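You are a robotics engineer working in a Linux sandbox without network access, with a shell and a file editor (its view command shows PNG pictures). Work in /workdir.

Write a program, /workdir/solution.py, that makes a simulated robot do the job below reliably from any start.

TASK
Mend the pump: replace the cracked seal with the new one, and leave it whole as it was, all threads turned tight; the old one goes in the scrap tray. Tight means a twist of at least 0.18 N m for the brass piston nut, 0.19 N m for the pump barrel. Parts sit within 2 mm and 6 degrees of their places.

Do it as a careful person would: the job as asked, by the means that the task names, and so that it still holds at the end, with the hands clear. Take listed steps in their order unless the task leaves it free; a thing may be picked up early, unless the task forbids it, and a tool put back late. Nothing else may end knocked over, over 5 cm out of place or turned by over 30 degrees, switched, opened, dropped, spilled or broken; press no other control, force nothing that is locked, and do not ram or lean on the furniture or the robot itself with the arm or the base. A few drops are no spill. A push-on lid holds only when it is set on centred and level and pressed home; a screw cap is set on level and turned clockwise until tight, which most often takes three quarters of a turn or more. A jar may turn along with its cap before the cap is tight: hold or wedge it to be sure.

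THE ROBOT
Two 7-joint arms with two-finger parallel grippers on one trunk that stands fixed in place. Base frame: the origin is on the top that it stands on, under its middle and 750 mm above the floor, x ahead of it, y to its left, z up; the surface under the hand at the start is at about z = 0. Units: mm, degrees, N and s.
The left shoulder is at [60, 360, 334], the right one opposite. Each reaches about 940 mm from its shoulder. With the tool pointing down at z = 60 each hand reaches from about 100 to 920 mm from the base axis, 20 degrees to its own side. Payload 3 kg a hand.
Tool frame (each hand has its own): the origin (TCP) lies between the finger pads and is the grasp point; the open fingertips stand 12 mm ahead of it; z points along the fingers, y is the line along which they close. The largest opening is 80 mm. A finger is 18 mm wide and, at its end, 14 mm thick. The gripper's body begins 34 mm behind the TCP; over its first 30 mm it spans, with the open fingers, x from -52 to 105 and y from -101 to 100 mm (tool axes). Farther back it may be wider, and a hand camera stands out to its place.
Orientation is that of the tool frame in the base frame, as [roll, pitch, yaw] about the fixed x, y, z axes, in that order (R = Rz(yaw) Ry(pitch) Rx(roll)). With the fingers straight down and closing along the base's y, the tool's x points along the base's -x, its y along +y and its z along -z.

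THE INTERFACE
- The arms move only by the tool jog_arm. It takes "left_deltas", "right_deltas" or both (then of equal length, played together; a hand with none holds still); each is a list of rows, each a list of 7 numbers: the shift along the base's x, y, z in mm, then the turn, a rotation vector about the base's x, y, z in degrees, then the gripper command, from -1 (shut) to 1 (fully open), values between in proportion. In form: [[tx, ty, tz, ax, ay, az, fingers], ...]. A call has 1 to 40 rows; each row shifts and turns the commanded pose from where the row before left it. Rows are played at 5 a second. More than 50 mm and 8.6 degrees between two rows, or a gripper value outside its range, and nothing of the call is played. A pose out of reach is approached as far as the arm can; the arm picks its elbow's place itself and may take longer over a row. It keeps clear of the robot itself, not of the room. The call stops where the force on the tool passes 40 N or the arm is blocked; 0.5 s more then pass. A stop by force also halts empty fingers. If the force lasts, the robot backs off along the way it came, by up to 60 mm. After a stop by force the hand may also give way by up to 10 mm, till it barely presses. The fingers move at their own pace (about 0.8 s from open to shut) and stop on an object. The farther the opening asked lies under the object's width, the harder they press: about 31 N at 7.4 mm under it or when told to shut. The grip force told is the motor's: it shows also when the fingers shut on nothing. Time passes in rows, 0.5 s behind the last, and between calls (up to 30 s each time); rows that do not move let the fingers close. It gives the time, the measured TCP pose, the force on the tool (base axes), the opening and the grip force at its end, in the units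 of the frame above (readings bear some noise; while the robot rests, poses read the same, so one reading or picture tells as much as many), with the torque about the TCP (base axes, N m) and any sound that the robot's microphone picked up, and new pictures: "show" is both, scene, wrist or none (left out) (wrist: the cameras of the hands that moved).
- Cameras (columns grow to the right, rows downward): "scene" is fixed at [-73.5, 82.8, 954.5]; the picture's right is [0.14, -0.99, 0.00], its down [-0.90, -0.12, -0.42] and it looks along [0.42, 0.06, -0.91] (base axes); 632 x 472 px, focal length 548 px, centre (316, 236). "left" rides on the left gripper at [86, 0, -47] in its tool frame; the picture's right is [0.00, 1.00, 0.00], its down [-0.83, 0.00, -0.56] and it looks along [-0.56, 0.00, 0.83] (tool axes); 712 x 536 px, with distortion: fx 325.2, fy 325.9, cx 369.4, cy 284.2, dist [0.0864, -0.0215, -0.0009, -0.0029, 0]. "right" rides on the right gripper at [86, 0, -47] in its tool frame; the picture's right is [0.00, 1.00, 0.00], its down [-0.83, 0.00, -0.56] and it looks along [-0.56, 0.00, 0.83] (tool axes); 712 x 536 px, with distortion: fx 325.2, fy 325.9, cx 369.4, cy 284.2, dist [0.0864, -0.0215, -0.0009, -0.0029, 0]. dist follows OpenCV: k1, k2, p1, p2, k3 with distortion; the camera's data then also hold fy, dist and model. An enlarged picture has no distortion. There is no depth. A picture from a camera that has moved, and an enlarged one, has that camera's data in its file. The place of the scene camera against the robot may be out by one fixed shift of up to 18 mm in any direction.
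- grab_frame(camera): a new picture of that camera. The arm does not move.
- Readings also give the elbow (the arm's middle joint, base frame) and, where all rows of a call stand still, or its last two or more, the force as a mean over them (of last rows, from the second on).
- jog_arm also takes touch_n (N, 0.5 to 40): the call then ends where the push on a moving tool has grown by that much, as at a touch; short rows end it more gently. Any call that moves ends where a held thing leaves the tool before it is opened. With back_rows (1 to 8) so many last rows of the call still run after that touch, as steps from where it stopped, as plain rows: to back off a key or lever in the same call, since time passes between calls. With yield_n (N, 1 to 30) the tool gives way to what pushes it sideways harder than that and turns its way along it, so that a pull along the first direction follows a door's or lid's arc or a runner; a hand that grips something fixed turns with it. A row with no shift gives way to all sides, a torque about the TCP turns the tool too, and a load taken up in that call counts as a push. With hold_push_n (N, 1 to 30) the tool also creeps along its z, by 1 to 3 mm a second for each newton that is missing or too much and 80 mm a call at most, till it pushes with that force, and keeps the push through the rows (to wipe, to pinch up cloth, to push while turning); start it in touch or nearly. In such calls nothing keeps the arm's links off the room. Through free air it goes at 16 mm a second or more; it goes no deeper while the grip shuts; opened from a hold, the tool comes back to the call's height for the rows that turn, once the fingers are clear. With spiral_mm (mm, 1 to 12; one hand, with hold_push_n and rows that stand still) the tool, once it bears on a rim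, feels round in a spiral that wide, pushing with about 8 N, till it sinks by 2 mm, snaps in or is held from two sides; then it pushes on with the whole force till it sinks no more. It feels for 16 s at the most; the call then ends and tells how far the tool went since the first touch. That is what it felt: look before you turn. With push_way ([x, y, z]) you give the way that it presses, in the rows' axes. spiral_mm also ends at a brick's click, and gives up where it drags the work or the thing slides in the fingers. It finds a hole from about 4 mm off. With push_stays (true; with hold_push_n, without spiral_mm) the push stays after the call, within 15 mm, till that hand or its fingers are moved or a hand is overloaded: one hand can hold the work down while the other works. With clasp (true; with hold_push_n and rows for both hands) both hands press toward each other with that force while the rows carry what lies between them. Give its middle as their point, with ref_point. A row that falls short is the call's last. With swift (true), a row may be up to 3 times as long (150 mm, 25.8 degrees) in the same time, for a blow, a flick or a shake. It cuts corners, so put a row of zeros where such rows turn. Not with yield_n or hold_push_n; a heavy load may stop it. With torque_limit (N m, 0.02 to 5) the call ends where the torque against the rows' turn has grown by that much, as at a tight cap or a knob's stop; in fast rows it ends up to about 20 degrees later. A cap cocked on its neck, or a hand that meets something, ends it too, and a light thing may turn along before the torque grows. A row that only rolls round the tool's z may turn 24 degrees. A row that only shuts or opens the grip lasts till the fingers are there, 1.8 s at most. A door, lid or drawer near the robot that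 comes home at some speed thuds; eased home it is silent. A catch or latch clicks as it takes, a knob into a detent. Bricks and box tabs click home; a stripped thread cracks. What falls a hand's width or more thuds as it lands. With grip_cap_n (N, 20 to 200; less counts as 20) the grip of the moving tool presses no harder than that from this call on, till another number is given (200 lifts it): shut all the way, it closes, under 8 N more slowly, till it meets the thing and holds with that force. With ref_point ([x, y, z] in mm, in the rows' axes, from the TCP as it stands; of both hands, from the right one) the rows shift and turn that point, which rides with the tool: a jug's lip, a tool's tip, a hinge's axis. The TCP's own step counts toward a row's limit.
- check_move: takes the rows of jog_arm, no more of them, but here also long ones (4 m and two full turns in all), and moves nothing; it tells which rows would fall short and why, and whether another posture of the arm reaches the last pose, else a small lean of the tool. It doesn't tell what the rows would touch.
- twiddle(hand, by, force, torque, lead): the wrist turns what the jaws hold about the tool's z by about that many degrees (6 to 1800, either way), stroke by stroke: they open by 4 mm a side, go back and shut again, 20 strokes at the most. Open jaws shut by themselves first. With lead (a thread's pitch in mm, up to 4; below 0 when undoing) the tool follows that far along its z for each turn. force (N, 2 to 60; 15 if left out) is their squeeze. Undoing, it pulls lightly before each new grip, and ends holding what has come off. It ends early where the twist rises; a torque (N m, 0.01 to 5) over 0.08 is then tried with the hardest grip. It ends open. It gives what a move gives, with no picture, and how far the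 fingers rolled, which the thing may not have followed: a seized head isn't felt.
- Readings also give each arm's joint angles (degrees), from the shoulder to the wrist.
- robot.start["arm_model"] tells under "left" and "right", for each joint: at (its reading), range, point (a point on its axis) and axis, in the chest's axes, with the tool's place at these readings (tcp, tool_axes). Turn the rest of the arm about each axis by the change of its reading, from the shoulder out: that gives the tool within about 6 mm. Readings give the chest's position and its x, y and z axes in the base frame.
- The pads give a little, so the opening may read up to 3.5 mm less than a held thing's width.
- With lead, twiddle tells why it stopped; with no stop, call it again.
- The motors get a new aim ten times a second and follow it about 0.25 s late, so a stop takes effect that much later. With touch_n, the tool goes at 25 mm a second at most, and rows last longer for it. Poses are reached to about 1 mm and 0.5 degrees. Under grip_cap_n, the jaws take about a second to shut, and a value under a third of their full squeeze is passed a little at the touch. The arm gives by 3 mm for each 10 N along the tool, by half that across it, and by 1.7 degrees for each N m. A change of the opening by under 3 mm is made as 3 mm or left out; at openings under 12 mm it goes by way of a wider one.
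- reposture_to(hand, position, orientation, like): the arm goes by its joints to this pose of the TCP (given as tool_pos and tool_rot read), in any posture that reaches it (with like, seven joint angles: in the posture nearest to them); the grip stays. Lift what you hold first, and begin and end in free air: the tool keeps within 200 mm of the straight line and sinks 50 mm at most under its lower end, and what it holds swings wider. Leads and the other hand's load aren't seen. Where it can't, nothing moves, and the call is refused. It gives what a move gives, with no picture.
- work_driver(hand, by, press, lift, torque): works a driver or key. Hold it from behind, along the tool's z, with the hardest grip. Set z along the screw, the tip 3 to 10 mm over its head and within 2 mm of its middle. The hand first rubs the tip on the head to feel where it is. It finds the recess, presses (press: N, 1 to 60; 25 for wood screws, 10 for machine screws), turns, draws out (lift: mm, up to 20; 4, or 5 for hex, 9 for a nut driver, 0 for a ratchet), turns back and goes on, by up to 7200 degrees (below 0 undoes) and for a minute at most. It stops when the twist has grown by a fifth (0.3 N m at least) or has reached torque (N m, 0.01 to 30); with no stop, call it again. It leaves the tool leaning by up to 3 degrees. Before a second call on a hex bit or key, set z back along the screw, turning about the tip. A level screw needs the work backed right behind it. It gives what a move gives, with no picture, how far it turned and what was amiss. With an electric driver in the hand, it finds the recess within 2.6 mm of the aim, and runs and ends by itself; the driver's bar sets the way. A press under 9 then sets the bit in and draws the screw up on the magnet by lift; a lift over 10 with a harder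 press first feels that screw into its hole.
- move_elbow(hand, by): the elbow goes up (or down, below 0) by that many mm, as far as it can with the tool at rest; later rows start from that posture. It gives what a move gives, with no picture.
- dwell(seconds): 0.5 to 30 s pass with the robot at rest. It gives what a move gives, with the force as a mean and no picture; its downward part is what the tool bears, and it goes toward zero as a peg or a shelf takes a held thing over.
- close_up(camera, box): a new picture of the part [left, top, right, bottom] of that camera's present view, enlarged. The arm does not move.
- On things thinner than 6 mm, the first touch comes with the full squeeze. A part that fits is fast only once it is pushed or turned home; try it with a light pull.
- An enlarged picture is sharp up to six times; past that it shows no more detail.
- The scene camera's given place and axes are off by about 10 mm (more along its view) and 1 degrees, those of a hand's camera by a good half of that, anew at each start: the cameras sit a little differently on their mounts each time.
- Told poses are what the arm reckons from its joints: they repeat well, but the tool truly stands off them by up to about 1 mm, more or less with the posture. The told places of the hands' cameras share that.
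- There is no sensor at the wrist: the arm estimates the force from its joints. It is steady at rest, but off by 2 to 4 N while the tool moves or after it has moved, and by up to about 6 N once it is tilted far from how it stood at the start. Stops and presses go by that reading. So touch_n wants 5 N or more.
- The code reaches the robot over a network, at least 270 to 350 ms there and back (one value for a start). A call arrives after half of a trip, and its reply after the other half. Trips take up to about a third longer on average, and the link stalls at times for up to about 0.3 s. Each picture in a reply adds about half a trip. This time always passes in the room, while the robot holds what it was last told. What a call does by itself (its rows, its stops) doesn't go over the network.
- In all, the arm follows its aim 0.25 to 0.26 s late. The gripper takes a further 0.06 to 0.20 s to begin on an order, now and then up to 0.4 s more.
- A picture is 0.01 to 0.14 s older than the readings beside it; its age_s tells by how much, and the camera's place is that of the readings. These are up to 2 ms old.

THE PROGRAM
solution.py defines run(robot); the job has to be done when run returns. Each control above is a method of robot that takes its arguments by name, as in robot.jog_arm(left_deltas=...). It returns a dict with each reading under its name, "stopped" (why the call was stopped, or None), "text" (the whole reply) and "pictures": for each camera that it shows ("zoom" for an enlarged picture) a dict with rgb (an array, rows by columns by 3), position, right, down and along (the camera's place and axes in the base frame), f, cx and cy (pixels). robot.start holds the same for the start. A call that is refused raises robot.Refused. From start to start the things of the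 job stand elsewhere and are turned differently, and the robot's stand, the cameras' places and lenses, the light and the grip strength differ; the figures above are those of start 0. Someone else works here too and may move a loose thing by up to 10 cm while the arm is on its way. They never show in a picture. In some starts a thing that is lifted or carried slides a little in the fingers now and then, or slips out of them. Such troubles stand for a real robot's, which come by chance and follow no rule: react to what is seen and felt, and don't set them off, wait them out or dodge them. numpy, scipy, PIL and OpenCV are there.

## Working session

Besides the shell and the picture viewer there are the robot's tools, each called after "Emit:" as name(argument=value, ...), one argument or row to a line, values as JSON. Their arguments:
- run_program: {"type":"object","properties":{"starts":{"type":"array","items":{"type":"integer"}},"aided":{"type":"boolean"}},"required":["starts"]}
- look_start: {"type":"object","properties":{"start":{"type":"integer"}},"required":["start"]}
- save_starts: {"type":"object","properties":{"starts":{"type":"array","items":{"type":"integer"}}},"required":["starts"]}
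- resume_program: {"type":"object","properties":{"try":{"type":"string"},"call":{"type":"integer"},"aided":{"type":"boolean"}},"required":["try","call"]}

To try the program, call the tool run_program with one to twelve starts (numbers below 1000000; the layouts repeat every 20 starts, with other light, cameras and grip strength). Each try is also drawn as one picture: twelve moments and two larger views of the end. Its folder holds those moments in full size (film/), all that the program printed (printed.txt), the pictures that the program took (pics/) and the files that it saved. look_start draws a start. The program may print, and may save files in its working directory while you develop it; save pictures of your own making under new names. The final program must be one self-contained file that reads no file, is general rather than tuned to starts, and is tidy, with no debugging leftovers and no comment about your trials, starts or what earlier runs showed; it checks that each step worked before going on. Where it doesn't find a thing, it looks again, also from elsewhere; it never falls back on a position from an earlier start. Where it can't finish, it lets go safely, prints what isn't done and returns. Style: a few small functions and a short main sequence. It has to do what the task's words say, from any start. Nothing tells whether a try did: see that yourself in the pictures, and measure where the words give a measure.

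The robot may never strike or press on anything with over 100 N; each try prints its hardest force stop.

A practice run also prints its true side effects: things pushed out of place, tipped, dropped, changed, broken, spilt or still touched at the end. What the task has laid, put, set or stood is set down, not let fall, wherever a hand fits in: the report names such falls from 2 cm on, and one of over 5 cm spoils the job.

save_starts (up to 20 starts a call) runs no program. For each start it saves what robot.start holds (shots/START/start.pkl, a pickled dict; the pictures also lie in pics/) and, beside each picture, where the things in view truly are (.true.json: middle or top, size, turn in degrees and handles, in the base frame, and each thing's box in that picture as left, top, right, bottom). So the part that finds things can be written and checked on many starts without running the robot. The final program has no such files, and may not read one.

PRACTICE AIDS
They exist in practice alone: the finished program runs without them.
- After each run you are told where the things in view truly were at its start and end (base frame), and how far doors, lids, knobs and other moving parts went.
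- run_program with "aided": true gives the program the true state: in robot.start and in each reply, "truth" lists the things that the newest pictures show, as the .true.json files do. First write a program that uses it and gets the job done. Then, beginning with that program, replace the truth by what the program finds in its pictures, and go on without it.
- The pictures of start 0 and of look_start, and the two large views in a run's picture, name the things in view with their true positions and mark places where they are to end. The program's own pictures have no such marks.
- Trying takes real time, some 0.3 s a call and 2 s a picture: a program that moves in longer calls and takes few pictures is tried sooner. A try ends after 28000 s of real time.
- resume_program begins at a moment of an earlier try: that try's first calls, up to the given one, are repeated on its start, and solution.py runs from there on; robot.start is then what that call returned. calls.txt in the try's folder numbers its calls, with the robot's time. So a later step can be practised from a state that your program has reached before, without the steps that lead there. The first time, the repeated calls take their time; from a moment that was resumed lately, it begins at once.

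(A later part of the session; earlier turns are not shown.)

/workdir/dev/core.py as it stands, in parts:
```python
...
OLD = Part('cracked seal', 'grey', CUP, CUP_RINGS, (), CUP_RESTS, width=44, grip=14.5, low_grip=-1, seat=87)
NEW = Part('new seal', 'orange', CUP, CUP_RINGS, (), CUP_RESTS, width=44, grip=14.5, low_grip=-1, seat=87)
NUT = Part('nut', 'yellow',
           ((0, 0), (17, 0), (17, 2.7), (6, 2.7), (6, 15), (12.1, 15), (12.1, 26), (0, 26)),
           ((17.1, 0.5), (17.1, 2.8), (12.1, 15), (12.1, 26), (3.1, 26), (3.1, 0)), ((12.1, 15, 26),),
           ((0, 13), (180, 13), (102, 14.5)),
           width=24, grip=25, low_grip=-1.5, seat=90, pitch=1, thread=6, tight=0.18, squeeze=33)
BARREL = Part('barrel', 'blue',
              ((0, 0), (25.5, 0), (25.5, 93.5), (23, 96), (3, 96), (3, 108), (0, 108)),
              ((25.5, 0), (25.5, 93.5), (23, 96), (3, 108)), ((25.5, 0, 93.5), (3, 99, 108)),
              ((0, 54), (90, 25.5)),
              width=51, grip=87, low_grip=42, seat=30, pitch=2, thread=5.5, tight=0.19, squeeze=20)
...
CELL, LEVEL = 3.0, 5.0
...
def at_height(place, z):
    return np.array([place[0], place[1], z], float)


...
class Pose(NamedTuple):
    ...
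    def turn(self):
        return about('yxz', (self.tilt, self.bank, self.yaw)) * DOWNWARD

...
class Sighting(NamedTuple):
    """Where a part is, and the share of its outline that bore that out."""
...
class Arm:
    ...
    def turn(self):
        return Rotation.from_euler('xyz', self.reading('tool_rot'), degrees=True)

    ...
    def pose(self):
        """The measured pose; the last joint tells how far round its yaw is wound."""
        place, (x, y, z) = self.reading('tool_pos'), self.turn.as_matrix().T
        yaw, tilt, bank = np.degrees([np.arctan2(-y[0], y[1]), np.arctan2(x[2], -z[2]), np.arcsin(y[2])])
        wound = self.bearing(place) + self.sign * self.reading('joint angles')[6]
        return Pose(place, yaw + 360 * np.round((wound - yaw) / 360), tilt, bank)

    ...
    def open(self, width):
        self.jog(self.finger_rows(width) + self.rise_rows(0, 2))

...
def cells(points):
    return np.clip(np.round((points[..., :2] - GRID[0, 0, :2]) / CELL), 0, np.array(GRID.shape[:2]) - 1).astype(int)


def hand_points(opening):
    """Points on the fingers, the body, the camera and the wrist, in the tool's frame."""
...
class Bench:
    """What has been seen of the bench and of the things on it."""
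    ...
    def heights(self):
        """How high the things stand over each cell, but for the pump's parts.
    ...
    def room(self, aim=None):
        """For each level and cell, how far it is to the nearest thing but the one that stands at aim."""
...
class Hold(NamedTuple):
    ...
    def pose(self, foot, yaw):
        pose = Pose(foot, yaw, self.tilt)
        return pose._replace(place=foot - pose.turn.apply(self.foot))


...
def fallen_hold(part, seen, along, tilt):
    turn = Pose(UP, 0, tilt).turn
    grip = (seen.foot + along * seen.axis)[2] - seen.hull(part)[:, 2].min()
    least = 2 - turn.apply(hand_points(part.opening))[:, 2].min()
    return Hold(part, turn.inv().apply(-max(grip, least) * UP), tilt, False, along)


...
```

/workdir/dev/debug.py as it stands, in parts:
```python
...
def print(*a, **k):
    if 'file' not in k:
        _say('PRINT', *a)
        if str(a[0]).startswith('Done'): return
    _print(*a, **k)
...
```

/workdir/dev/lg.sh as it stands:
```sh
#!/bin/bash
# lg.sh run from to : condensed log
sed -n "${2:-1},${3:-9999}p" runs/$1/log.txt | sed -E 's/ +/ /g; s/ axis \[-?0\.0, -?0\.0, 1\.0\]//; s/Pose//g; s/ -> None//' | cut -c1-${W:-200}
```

```bash
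cd /workdir && W=230 dev/lg.sh 035_start136 | awk '/STEP 1/{f=1} f' | grep -v " fit .*q0.[0-4]" | grep -v "stroke (" | cut -c1-225 | head -60
```

```text
 97.4 #61 ==== STEP 1 take_off (barrel)
 97.4 #61 locate (barrel)
 99.6 #64 fit barrel guess [155. 59.8 30. ] Seen([154.9 59.6 29.9] q0.92) err [-0.1 -0.4 -0.1] tilt 0 yaw -90.0
 99.6 #64 unscrew (barrel)
 99.6 #64 take_stand (barrel)
 99.6 #86 way_to (Hold(barrel [ 0. 0. 87.] 0.0) [154.8 60. 30. ] ..) -> way3 to ([154.8 60. 117. ] 249 0) | at ([155. 60.2 169.8] 249 -0) w 65.0 0.0 q [ 65 -3 12 150 2 33 -173] F [-0.9 -0.2 -0.3]
 116.9 #90 take_stand -> (6.29 258.29) | at ([154.9 59.1 116.3] 249 -0) w 65.0 0.0 q [ 64 5 12 151 -3 24 -170] F [-2. -1.1 -0.4]
 162.6 #104 lift (Hold(barrel [ 0. 0. 81.9] 0.0))
 170.0 #106 free_spot (Hold(barrel [ 0. 0. 81.9] 0.0) (right))
 170.0 #107 way_to (Hold(barrel [ 0. 0. 81.9] 0.0) [240. -57. 0.]) -> way3 to ([240. -57. 81.9] 244 0) | at ([155. 59.3 213.5] 258 -0) w 49.2 39.6 q [ 62 -10 15 149 4 41 -184] F [ 0. 0.2 -1.8]
 170.0 #107 free_spot -> [240. -57. 0.] | at ([155. 59.3 213.5] 258 -0) w 49.2 39.6 q [ 62 -10 15 149 4 41 -184] F [ 0. 0.2 -1.8]
 170.0 #107 set_down ([240. -57. 0.])
 170.0 #108 way_to (Hold(barrel [ 0. 0. 81.9] 0.0) [240. -57. 0.] None) -> way3 to ([240. -57. 81.9] 244 0) | at ([155. 59.3 213.5] 258 -0) w 49.2 39.6 q [ 62 -10 15 149 4 41 -184] F [ 0. 0.2 -1.8]
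 172.7 #109 >> stopped in row 4 (right hand): the held thing left the tool; the commanded pose is now the measured one
 172.7 #109 :: stopped in row 4 (right hand): the held thing left the tool; [201.9 -6.1 211.4] [-0.2 0. -0.8] [-0.08, 0.05, -0.03] [ 59 -18 10 158 5 40 -186]
 172.7 #109 PRINT Once more: stopped in row 4 (right hand): the held thing left the tool; the commanded pose is now the measured one
 172.7 #109 recover ()
 176.9 #112 locate (barrel)
 184.0 #119 >> stopped in row 8 (right hand): the force on the tool passed its limit at 52 N (the readings are from after the stop); the commanded pose is now the measured one
 184.0 #119 :: stopped in row 8 (right hand): the force on the tool passed [193.2 -5. 172.4] [-2.2 1. 0.3] [-0.13, -0.19, -0.06] [ 54 -12 16 159 9 32 -141]
 184.0 #119 PRINT Once more: stopped in row 8 (right hand): the force on the tool passed its limit at 52 N (the readings are from after the stop); the commanded pose is now the measured one
 184.0 #119 recover ()
 188.0 #122 locate (barrel)
 194.4 #129 >> stopped in row 5 (right hand): the force on the tool passed its limit at 52 N (the readings are from after the stop); the commanded pose is now the measured one
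 194.4 #129 :: stopped in row 5 (right hand): the force on the tool passed [182.4 -4.4 172.9] [-1.7 -0.3 0.1] [-0.08, -0.22, -0.13] [ 53 -13 19 160 9 32 -126]
 194.4 #129 PRINT Once more: stopped in row 5 (right hand): the force on the tool passed its limit at 52 N (the readings are from after the stop); the commanded pose is now the measured one
 194.4 #129 recover ()
 198.0 #132 locate (barrel)
 205.6 #139 >> stopped in row 8 (right hand): the force on the tool passed its limit at 51 N (the readings are from after the stop); the commanded pose is now the measured one
 205.6 #139 :: stopped in row 8 (right hand): the force on the tool passed [167.6 -2.6 170.7] [-5.4 0.5 2.3] [0.25, -0.07, 0.33] [ 52 -14 23 161 11 32 -108]
 205.6 #139 PRINT Once more: stopped in row 8 (right hand): the force on the tool passed its limit at 51 N (the readings are from after the stop); the commanded pose is now the measured one
 205.6 #139 recover ()
 209.2 #142 locate (barrel)
 215.3 #149 >> stopped in row 5 (right hand): the force on the tool passed its limit at 45 N (the readings are from after the stop); the commanded pose is now the measured one
 215.3 #149 :: stopped in row 5 (right hand): the force on the tool passed [155. 1.9 173.8] [-7. -0.8 2. ] [0.21, -0.18, 0.24] [ 51 -14 27 161 12 32 -88]
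 215.3 #149 PRINT Once more: stopped in row 5 (right hand): the force on the tool passed its limit at 45 N (the readings are from after the stop); the commanded pose is now the measured one
 215.3 #149 recover ()
 219.3 #152 locate (barrel)
 325.8 #203 reposture [ 33 -68 -42 145 -39 95 -80] [329.8, -519.7, 400.5] 
 325.8 #203 parked right [ 329.8 -519.7 400.5] [ 33 -68 -42 145 -39 95 -80] [-138. -554.1 507. ]
 480.8 #259 PRINT Gave up: the barrel is nowhere to be seen. Not done: take off the barrel; take off the nut; lay the cracked seal in the tray; put on the new seal; screw on the nut; screw on the barrel
 480.8 #259 ==== STEP 2 stand_back ()
 480.8 #259 recover ()
 493.5 #263 parked left [329.9 520.4 400.4] [ 38 -72 -44 144 -42 99 -76] [-127.1 580. 487. ]
```

View /workdir/runs/035_start136/film.png

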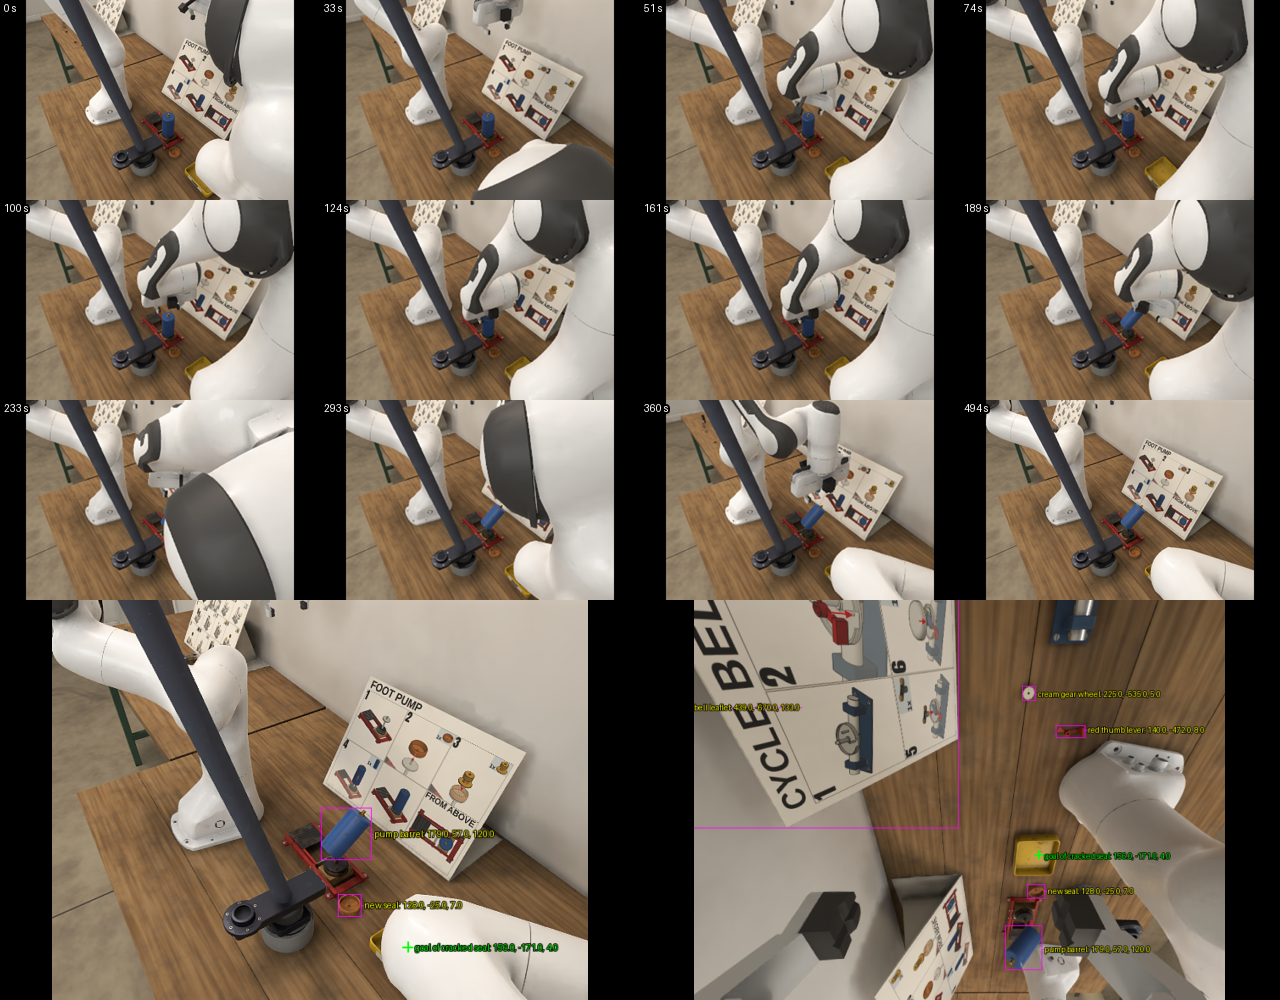

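```bash
cd /workdir && for f in runs/0*/log.txt; do awk -v f=$f '/==== STEP/{st=$5" "$6" "$7} /:: .*left the tool/{ s=$0; sub(/.*left the tool; /,"",s); split(s,a,"]"); print substr(f,6,13), st, a[1]"]"; want=1} want&&/ fit .*q(0.[6-9]|1.0)/{ s=$0; sub(/.*Seen/,"",s); print "        ->", substr(s,1,110); want=0}' $f; done | head -90; python3 - <<'E'
import pickle
L=pickle.load(open('/workdir/runs/035_start136/looks.pkl','rb'))
for l in L[-60::12]: print(l['call'], l['origin'].round(), [(t['centre'],t['tilt'],t['yaw']) for t in l['truth']])
print(L[-1]['truth'])
E
```

```text
023_start31/l 5 put_on (nut)  [321.6  -9.5  28.6]
        -> ([306.4 -14.6  17.2] axis [0.67, 0.71, -0.21] q0.75) err [-0.8  0.6  0.5] tilt 102 yaw -12.0
030_start102/ 3 scrap (cracked  [ 391.8 -221.6   27.6]
        -> ([ 402.7 -211.1   -0. ] axis [0.0, 0.0, 1.0] q0.83) err [ 0.7 -1.1 -0. ] tilt 0 yaw -19.0
030_start102/ 4 stand_back () 1486.6 #1967      :: stopped in row 14 (right hand): the held thing left the tool [ 326.8 -150.5  300.3]
030_start106/ 5 put_on (nut)  [ 166.9 -123.   149.4]
        -> ([ 177.8 -121.3   -0. ] axis [0.0, 0.0, 1.0] q0.83) err [-0.2 -0.3 -0. ] tilt 0 yaw -156.0
030_start117/ 6 put_on (barrel) [279.3 102.3 214.6]
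        -> ([209.4  96.8   0. ] axis [0.0, 0.0, 1.0] q0.96) err [0.4 0.8 0. ] tilt 0 yaw 87.0
035_start124/ 5 put_on (nut) [395.6 -69.8 149.6]
        -> ([ 354.  -167.4   17.2] axis [-0.88, 0.43, -0.21] q0.75) err [-0.4  1.2  0.5] tilt 102 yaw -107.0
035_start127/ 2 take_off (nut) [329.   -5.5 150.2]
        -> ([348.5 -25.1  17.2] axis [-0.38, 0.9, -0.21] q0.70) err [-0.4  0.6  0.5] tilt 102 yaw -166.0
035_start136/ 1 take_off (barrel) [201.9  -6.1 211.4]
117 [250.  65. 223.] [([173.0, 47.0, 121.0], 40, 84.0)]
167 [ 97. -63. 330.] [([179.0, 57.0, 120.0], 44, 98.0)]
191 [224. -43. 381.] [([179.0, 57.0, 120.0], 44, 98.0)]
217 [235. -35. 329.] [([179.0, 57.0, 120.0], 44, 97.0)]
236 [334. 253. 450.] [([179.0, 57.0, 120.0], 44, 97.0)]
[{'name': 'pump barrel', 'centre': [179.0, 57.0, 120.0], 'size': [51.0, 51.0, 108.0], 'yaw': 97.0, 'tilt': 44, 'foot_top_z': [58.0, 181.0]}]
```

```bash
cd /workdir && W=230 dev/lg.sh 035_start122 | awk '/STEP 4/{f=1} f' | grep -v " fit .*q0.[0-5]" | grep -vE "stroke \(|reposture|tighten|bear_down|lower|check_hold" | cut -c1-200 | awk '/STEP 6/{g=1} g||/hand_over|stand_up|PRINT|STEP|>>/' | head -70
```

```text
 522.8 #455 ==== STEP 4 put_on (new seal)
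 551.6 #470 hand_over ([0. 0. 1.] 180)
 611.0 #496 stand_up (new seal)
 619.5 #501 PRINT Once more: the new seal is not where it was
 631.6 #510 stand_up (new seal)
 653.5 #519 hand_over ([0. 0. 1.] 180.00)
 694.1 #530 stand_up -> True | at ([ 290.1 -201. 398.9] 90 0) w 44.2 29.2 q [ 53 -54 -14 152 -11 81 -43] F [0. 1.6 0.7]
 711.4 #546 PRINT Done: put on the new seal
 711.4 #546 ==== STEP 5 put_on (nut)
 728.7 #559 hand_over ([0. 0. 1.5] 180)
 783.1 #584 stand_up (nut)
 799.5 #593 hand_over ([0. 0. 1.5] 180.00)
 840.3 #604 stand_up -> True | at ([ 289.6 -198.5 399.3] 90 -0) w 24.3 29.5 q [ 53 -54 -13 152 -11 81 -43] F [-0.2 1.6 1.2]
1006.8 #682 >> stopped in row 2 (right hand): the torque grew by the amount asked; the commanded pose is now the measured one
1013.3 #685 >> stopped in row 2 (right hand): the torque grew by the amount asked; the commanded pose is now the measured one
1022.0 #688 >> stopped in row 9 (right hand): the torque grew by the amount asked; the commanded pose is now the measured one
1030.7 #694 PRINT Done: screw on the nut
1030.7 #694 ==== STEP 6 put_on (barrel)
1030.7 #694 locate (barrel)
1033.7 #697 fit barrel guess [ 186. -111. 0.] Seen([ 186.3 -110.8 0. ] q0.96) err [0.3 0.2 0. ] tilt 0 yaw -100.0
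1033.7 #697 pick (Hold(barrel [-51.9 0. 74.1] 35.0))
1033.7 #698 way_to (Hold(barrel [-51.9 0. 74.1] 35.0) [ 186.3 -110.8 0. ] None) -> way3 to ([ 186.3 -110.8 90.5] 157 35) | at ([213.3 -57.2 170.3] 157 0) w 48.3 0.0 q [ 48 -19 18 166 10 32 -101] F [-0
1040.0 #701 fit barrel guess [ 186.3 -110.8 0. ] Seen([ 186.6 -111. -0.2] q0.93) err [ 0.6 -0. -0.2] tilt 0 yaw -100.0
1044.8 #703 lift (Hold(barrel [-51.9 0. 74.1] 35.0))
1048.5 #705 free_spot (Hold(barrel [-51.9 0. 74.1] -10.0 F) (right))
1048.5 #706 way_to (Hold(barrel [-51.9 0. 74.1] -10.0 F) [171. 201. 0.]) -> way3 to ([176.4 137.2 64. ] 95 -10) | at ([ 186.9 -111.7 103.3] 157 35) w 49.9 29.3 q [ 74 -7 1 169 -59 41 -28] F [ 0.2 -0.8
1048.5 #706 free_spot -> [171. 201. 0.] | at ([ 186.9 -111.7 103.3] 157 35) w 49.9 29.3 q [ 74 -7 1 169 -59 41 -28] F [ 0.2 -0.8 -0.6]
1048.5 #707 way_to (Hold(barrel [-51.9 0. 74.1] -10.0 F) [171. 201. 17.8] None) -> way3 to ([190.6 140.1 81.8] 108 -10) | at ([ 186.9 -111.7 103.3] 157 35) w 49.9 29.3 q [ 74 -7 1 169 -59 41 -28] F [ 
1059.3 #711 :: stopped in row 5 (right hand): the force on the tool changed [190.2 140.5 81.4] [-0.5 0.2 0.7] [0.18, 0.11, 0.03] [ 81 20 -3 138 26 14 -55]
1059.3 #711 let_go ([171. 201. 17.8])
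1063.5 #713 locate (barrel)
1066.3 #718 fit barrel guess [139.9 171.7 25.5] Seen([210.6 124.9 25.5] axis [-0.34, 0.94, 0.0] q0.81) err [-4.7 13.7 -0.5] tilt 90 yaw -160.0
1066.3 #718 fit barrel guess [174.1 226.6 25.5] Seen([179.1 213.1 25.5] axis [0.34, -0.94, -0.0] q0.89) err [ 0.2 0.2 -0.5] tilt 90 yaw -160.0
1066.3 #718 take (barrel [105.3 9.9 30. ])
1066.3 #718 stand_up (barrel)
1066.3 #718 take_fallen (barrel 42 ((0 (0)) (-20 (0))))
1066.3 #718 way_to (Hold(barrel [ 0. 0. 25.5] 0.0 F) [193.2 173.5 -0. ] ()) | at ([170.6 201.8 170.2] 95 0) w 65.0 0.1 q [ 90 17 -11 122 5 41 -20] F [0.4 0.7 0.1]
1066.3 #718 way_to (Hold(barrel [ 8.7 0. 24. ] -20.0 F) [193.2 173.5 -0. ] ()) | at ([170.6 201.8 170.2] 95 0) w 65.0 0.1 q [ 90 17 -11 122 5 41 -20] F [0.4 0.7 0.1]
1076.4 #719 parked right [ 330.6 -520.3 399.1] [ 44 -77 -45 144 -45 103 -72] [-113. -606. 460.1]
1078.8 #720 way_to (Hold(barrel [ 0. 0. 25.5] 0.0 F) [193.2 173.5 -0. ] (-70.39)) | at ([289.8 200.5 399.5] -90 0) w 48.0 0.1 q [ 50 -54 -11 152 -9 81 -45] F [-1.6 2.4 0.2]
1078.8 #720 way_to (Hold(barrel [ 8.7 0. 24. ] -20.0 F) [193.2 173.5 -0. ] (-70.39)) | at ([289.8 200.5 399.5] -90 0) w 48.0 0.1 q [ 50 -54 -11 152 -9 81 -45] F [-1.6 2.4 0.2]
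1078.8 #720 stand_up -> False | at ([289.8 200.5 399.5] -90 0) w 48.0 0.1 q [ 50 -54 -11 152 -9 81 -45] F [-1.6 2.4 0.2]
1078.8 #720 take_anyhow (barrel)
1078.8 #720 take_fallen (barrel 54.00 ((0 ..) (25 ..) (45 ..) (-20 ..)))
1078.8 #720 way_to (Hold(barrel [ 0. 0. 25.5] 0.0 F) [197.2 162.2 -0. ] (-70.39 -250.39)) | at ([289.8 200.5 399.5] -90 0) w 48.0 0.1 q [ 50 -54 -11 152 -9 81 -45] F [-1.6 2.4 0.2]
1078.8 #720 way_to (Hold(barrel [-10.8 0. 23.1] 25.0 F) [197.2 162.2 -0. ] (-70.39 -250.39)) | at ([289.8 200.5 399.5] -90 0) w 48.0 0.1 q [ 50 -54 -11 152 -9 81 -45] F [-1.6 2.4 0.2]
1078.8 #720 way_to (Hold(barrel [-18. 0. 18.] 45.0 F) [197.2 162.2 -0. ] (-70.39 -250.39)) | at ([289.8 200.5 399.5] -90 0) w 48.0 0.1 q [ 50 -54 -11 152 -9 81 -45] F [-1.6 2.4 0.2]
1078.8 #720 way_to (Hold(barrel [ 8.7 0. 24. ] -20.0 F) [197.2 162.2 -0. ] (-70.39 -250.39)) | at ([289.8 200.5 399.5] -90 0) w 48.0 0.1 q [ 50 -54 -11 152 -9 81 -45] F [-1.6 2.4 0.2]
1082.7 #721 parked left [330.1 519.6 399.8] [ 33 -67 -42 145 -38 95 -80] [-136. 551.1 513. ]
1085.1 #722 way_to (Hold(barrel [ 0. 0. 25.5] 0.0 F) [197.2 162.2 -0. ] (109.61)) | at ([ 289.8 -200.3 400. ] 90 1) w 65.0 0.0 q [ 62 -56 -20 152 -17 84 -36] F [-0.7 -0.2 -0.7]
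1085.1 #722 way_to (Hold(barrel [-10.8 0. 23.1] 25.0 F) [197.2 162.2 -0. ] (109.61)) | at ([ 289.8 -200.3 400. ] 90 1) w 65.0 0.0 q [ 62 -56 -20 152 -17 84 -36] F [-0.7 -0.2 -0.7]
1085.1 #722 way_to (Hold(barrel [-18. 0. 18.] 45.0 F) [197.2 162.2 -0. ] (109.61)) | at ([ 289.8 -200.3 400. ] 90 1) w 65.0 0.0 q [ 62 -56 -20 152 -17 84 -36] F [-0.7 -0.2 -0.7]
1085.1 #722 way_to (Hold(barrel [ 8.7 0. 24. ] -20.0 F) [197.2 162.2 -0. ] (109.61)) | at ([ 289.8 -200.3 400. ] 90 1) w 65.0 0.0 q [ 62 -56 -20 152 -17 84 -36] F [-0.7 -0.2 -0.7]
1085.1 #722 take_fallen (barrel 54.00 ((0 range(0, 360, 15)) (25 range(0, 360, 15)) (45 range(0, 360, 15)) (-20 range(0, 360, 15))))
1085.1 #722 way_to (Hold(barrel [ 0. 0. 25.5] 0.0 F) [197.2 162.2 -0. ] (109.61)) | at ([ 289.8 -200.3 400. ] 90 1) w 65.0 0.0 q [ 62 -56 -20 152 -17 84 -36] F [-0.7 -0.2 -0.7]
1085.1 #722 way_to (Hold(barrel [-10.8 0. 23.1] 25.0 F) [197.2 162.2 -0. ] (109.61)) | at ([ 289.8 -200.3 400. ] 90 1) w 65.0 0.0 q [ 62 -56 -20 152 -17 84 -36] F [-0.7 -0.2 -0.7]
1085.1 #722 way_to (Hold(barrel [-18. 0. 18.] 45.0 F) [197.2 162.2 -0. ] (109.61)) | at ([ 289.8 -200.3 400. ] 90 1) w 65.0 0.0 q [ 62 -56 -20 152 -17 84 -36] F [-0.7 -0.2 -0.7]
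1085.1 #722 way_to (Hold(barrel [ 8.7 0. 24. ] -20.0 F) [197.2 162.2 -0. ] (109.61)) | at ([ 289.8 -200.3 400. ] 90 1) w 65.0 0.0 q [ 62 -56 -20 152 -17 84 -36] F [-0.7 -0.2 -0.7]
1089.2 #723 parked right [ 330.2 -520.2 400. ] [ 43 -77 -45 143 -44 103 -72] [-114. -605. 464.2]
1091.6 #724 way_to (Hold(barrel [ 0. 0. 25.5] 0.0 F) [197.2 162.2 -0. ] (-70.39 -250.39)) | at ([290.4 199.6 400. ] -90 0) w 48.0 0.1 q [ 50 -53 -11 152 -9 81 -45] F [-1.6 1.5 0.1]
1091.6 #724 way_to (Hold(barrel [-10.8 0. 23.1] 25.0 F) [197.2 162.2 -0. ] (-70.39 -250.39)) | at ([290.4 199.6 400. ] -90 0) w 48.0 0.1 q [ 50 -53 -11 152 -9 81 -45] F [-1.6 1.5 0.1]
1091.6 #724 way_to (Hold(barrel [-18. 0. 18.] 45.0 F) [197.2 162.2 -0. ] (-70.39 -250.39)) | at ([290.4 199.6 400. ] -90 0) w 48.0 0.1 q [ 50 -53 -11 152 -9 81 -45] F [-1.6 1.5 0.1]
1091.6 #724 way_to (Hold(barrel [ 8.7 0. 24. ] -20.0 F) [197.2 162.2 -0. ] (-70.39 -250.39)) | at ([290.4 199.6 400. ] -90 0) w 48.0 0.1 q [ 50 -53 -11 152 -9 81 -45] F [-1.6 1.5 0.1]
1091.6 #724 PRINT Gave up: neither arm gets at the barrel. Not done: screw on the barrel
1091.6 #724 ==== STEP 7 stand_back ()
1091.6 #724 recover ()
1099.2 #728 parked left [330.3 519.9 400. ] [ 32 -67 -42 145 -38 94 -80] [-139.1 546. 515. ]
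```

```bash
cd /workdir && cat dev/t_room.py | head -40; cat > tmp/t122.py <<'E'
import pickle, sys, numpy as np
sys.path.insert(0,'dev')
from core import *
np.set_printoptions(suppress=True, precision=1)
P={p.name:p for p in (OLD,NEW,NUT,BARREL)}
d=pickle.load(open('runs/035_start122/state7.pkl','rb'))
b=Bench(); b.bare,b.pump,b.tray=d['bare'],d['pump'],d['tray']; b.parts={P[n]:Sighting(*s) for n,s in d['parts'].items()}
seen=b.parts[BARREL]
H=b.heights(); img=cv2.applyColorMap(np.uint8(np.clip(H,0,255)**0.5*16),cv2.COLORMAP_TURBO)
for along,tilt in ((42,0),(54,0),(54,25),(54,-20)):
    h=fallen_hold(BARREL,seen,along,tilt); foot=at_height(seen.foot+along*seen.axis,0); room=b.room(foot)
    for yaw in (seen.heading, seen.heading+180):
        p=h.pose(foot,yaw); pts=p.place+p.turn.apply(hand_points(65)); r,c=cells(pts).T
        g=room[np.clip(pts[:,2]//LEVEL,0,len(room)-1).astype(int),r,c]
        print(along,tilt,round(yaw),g.min(),pts[g.argmin()],hand_points(65)[g.argmin()], (g<=2).sum())
        if along==42 and yaw==seen.heading:
            for a,bb,gg in zip(r,c,g): img[a,bb]=(0,0,255) if gg<=2 else (255,255,255)
cv2.imwrite('tmp/map.png',cv2.resize(img[::-1,::-1],None,fx=3,fy=3,interpolation=cv2.INTER_NEAREST))
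E
python3 tmp/t122.py
```

```text
import sys, pickle; sys.path.insert(0,'/workdir/dev')
from core import *
np.set_printoptions(suppress=True, precision=0)
P={p.name:p for p in (OLD,NEW,NUT,BARREL)}
def bench_of(path):
    d=pickle.load(open(path,'rb')); b=Bench(); b.bare,b.pump,b.tray=d['bare'],d['pump'],d['tray']
    b.parts={P[n]:Sighting(*s) for n,s in d['parts'].items()}; return b
def draw(b,name='tmp/a.png',pts=None):
    h=b.heights(); room=b.room()
    im=np.dstack([np.clip(h,0,255),np.where(room[0]==0,120,0),np.where(room[10]==0,255,0)]).astype(np.uint8)
    if pts is not None:
        r,c=cells(pts).T; im[r,c]=255
    cv2.imwrite(name,cv2.resize(im[::-1,::-1],None,fx=3,fy=3,interpolation=0))
if __name__=='__main__':
    b=bench_of('runs/022_start31/state6.pkl'); s=b.parts[NUT]; room=b.room(s.foot); hp=hand_points(NUT.opening)
    for spin,tilt in [(0, 0), (0, -20), (0, 12),(180, 0), (180, 25), (0, 25), (180, -20), (180, 45), (0, 45)]:
        yaw=140+spin; h,t=fallen_holds(NUT,s,yaw,tilt,0); pose=h.pose(s.foot,yaw)
        pts=pose.place+pose.turn.apply(hp); r,c=cells(pts).T
        g=room[np.clip(pts[:, 2] // LEVEL, 0, len(room) - 1).astype(int), r, c]
        print(spin,tilt,g.min(),[(hp[i].tolist(),pts[i].round().tolist()) for i in np.where(g<=2)[0][:2]])
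        if (spin,tilt)==(0,0): draw(b,pts=pts)
42 0 -70 0.0 [152.4 149.4  13.5] [ -9.  -46.5  12. ] 2
42 0 110 0.0 [152.4 149.4  13.5] [ 9.  46.5 12. ] 2
54 0 -70 0.0 [150.4 155.1  13.5] [  9.  -46.5  12. ] 2
54 0 110 0.0 [150.4 155.1  13.5] [-9.  46.5 12. ] 2
54 25 -70 0.0 [154.5 143.7  10.8] [ -9.  -46.5  12. ] 4
54 25 110 0.0 [152.4 149.5  10.8] [-9.  46.5 12. ] 1
54 -20 -70 0.0 [152.  150.7  11.1] [  9.  -46.5  12. ] 1
54 -20 110 0.0 [154.9 142.5  11.1] [ 9.  46.5 12. ] 4
```

View /workdir/tmp/map.png

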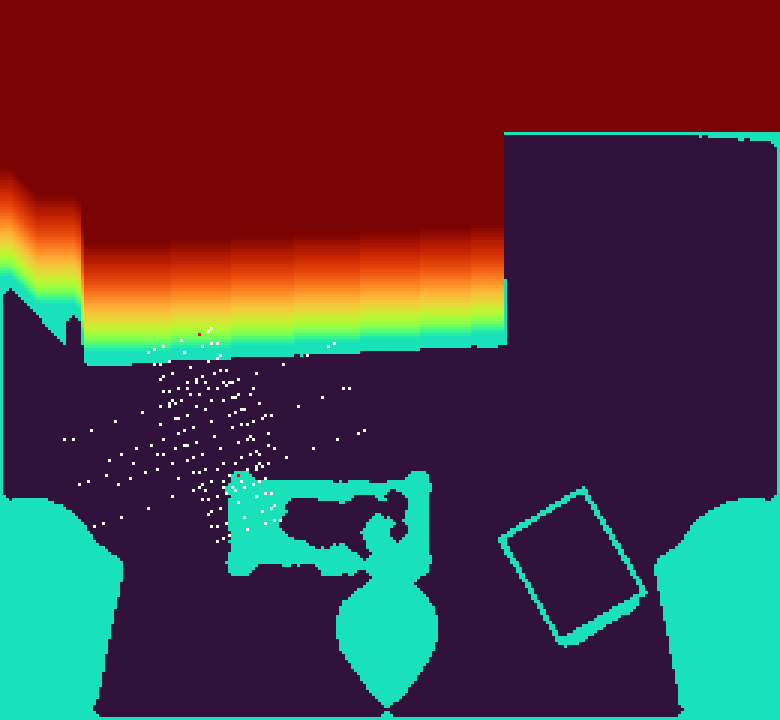

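View /workdir/runs/035_start122/film.png

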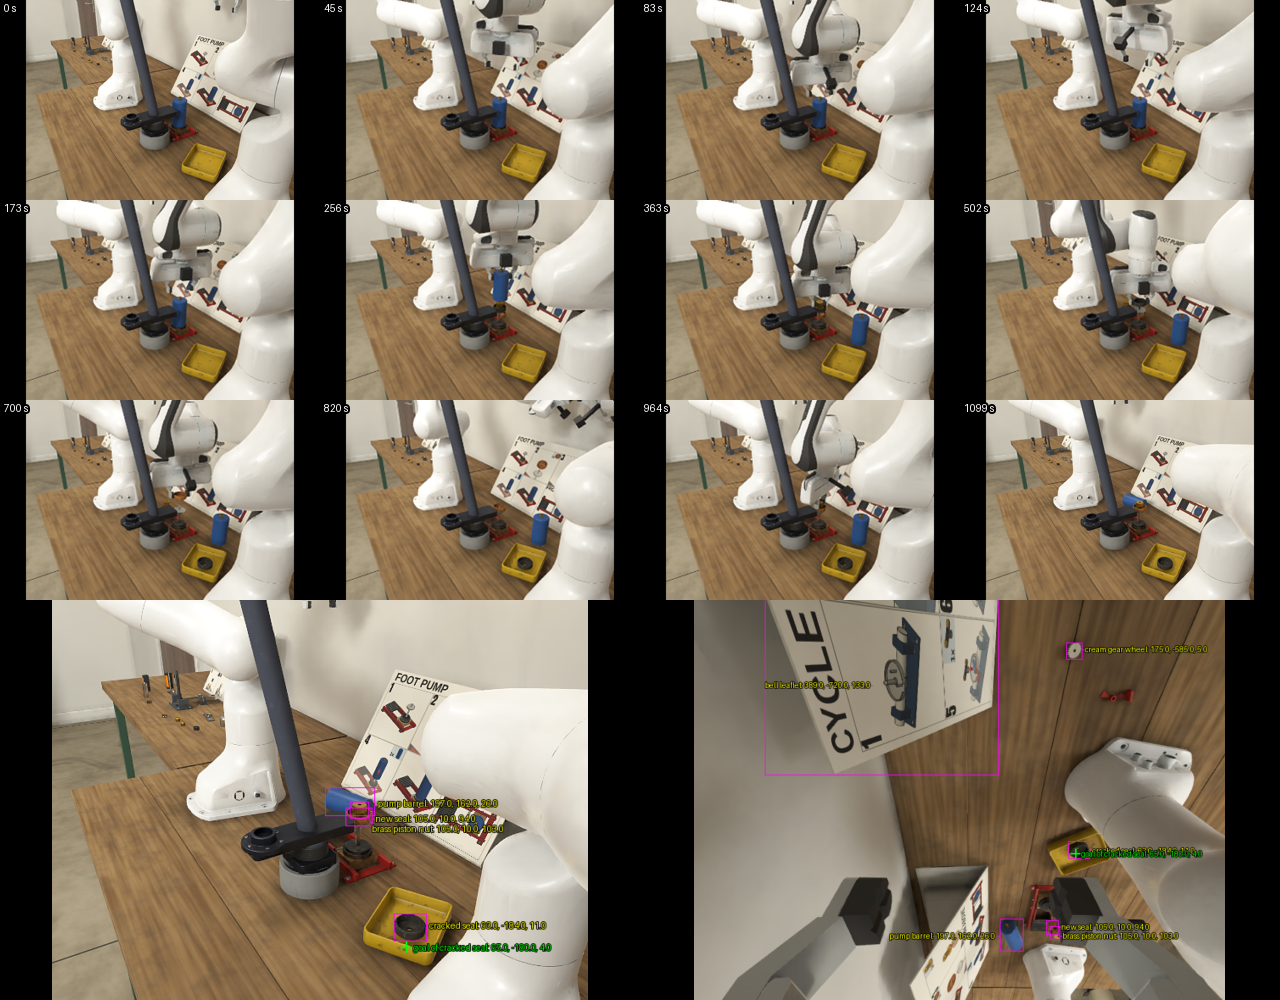

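```bash
cd /workdir && cat > tmp/fk.py <<'E'
import pickle, numpy as np
from scipy.spatial.transform import Rotation as R
np.set_printoptions(suppress=True, precision=0)
s=pickle.load(open('shots/0/start.pkl','rb')); m=s['arm_model']['right']
print(np.array(m['range']))
def fk(q):
    p=np.array(m['tcp'],float); A=np.array(m['tool_axes'],float)
    for i in reversed(range(7)):
        r=R.from_rotvec(np.radians(q[i]-m['at'][i])*np.array(m['axis'][i])); o=np.array(m['point'][i])
        p=o+r.apply(p-o); A=r.apply(A)
    return p+s['chest position'],A
if __name__=='__main__':
  UPq=[35,-52,0,152,0,80,-55]; OUT=[35,-70,-42,145,-40,97,-78]
  print(fk(UPq)[0], fk(OUT)[0])
  for a,b in (([93,-72,-37,150,-35,96,-15],UPq),([67,-58,-23,152,-20,84,-34],UPq),([-8,-62,30,151,26,88,-84],UPq),([-16,-46,-11,148,-8,77,-112],OUT),([-74,-62,39,146,34,90,-150],OUT),([120,-85,-45,148,-45,108,0],UPq),(OUT,UPq)):
    P=np.array([fk(np.array(a)+t*(np.array(b)-a))[0] for t in np.linspace(0,1,11)])
    print(P[0],P[5],P[-1], 'max x',P[:,0].max().round(),'min z',P[:,2].min().round())
E
python3 tmp/fk.py
```

```text
[[-164.  164.]
 [ -99.   99.]
 [-164.  164.]
 [   6.  174.]
 [-164.  164.]
 [ -33.  179.]
 [-209.  119.]]
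[ 291. -198.  401.] [ 328. -520.  402.]
[ 287. -201.  398.] [ 273. -212.  425.] [ 291. -198.  401.] max x 291.0 min z 398.0
[ 290. -200.  398.] [ 287. -203.  406.] [ 291. -198.  401.] max x 291.0 min z 398.0
[ 290. -200.  397.] [ 282. -204.  412.] [ 291. -198.  401.] max x 291.0 min z 397.0
[ 335. -519.  403.] [ 315. -511.  427.] [ 328. -520.  402.] max x 335.0 min z 402.0
[ 360. -457.  398.] [ 261. -450.  494.] [ 328. -520.  402.] max x 360.0 min z 398.0
[ 264. -161.  380.] [ 254. -211.  437.] [ 291. -198.  401.] max x 291.0 min z 380.0
[ 328. -520.  402.] [ 331. -354.  435.] [ 291. -198.  401.] max x 335.0 min z 401.0
```

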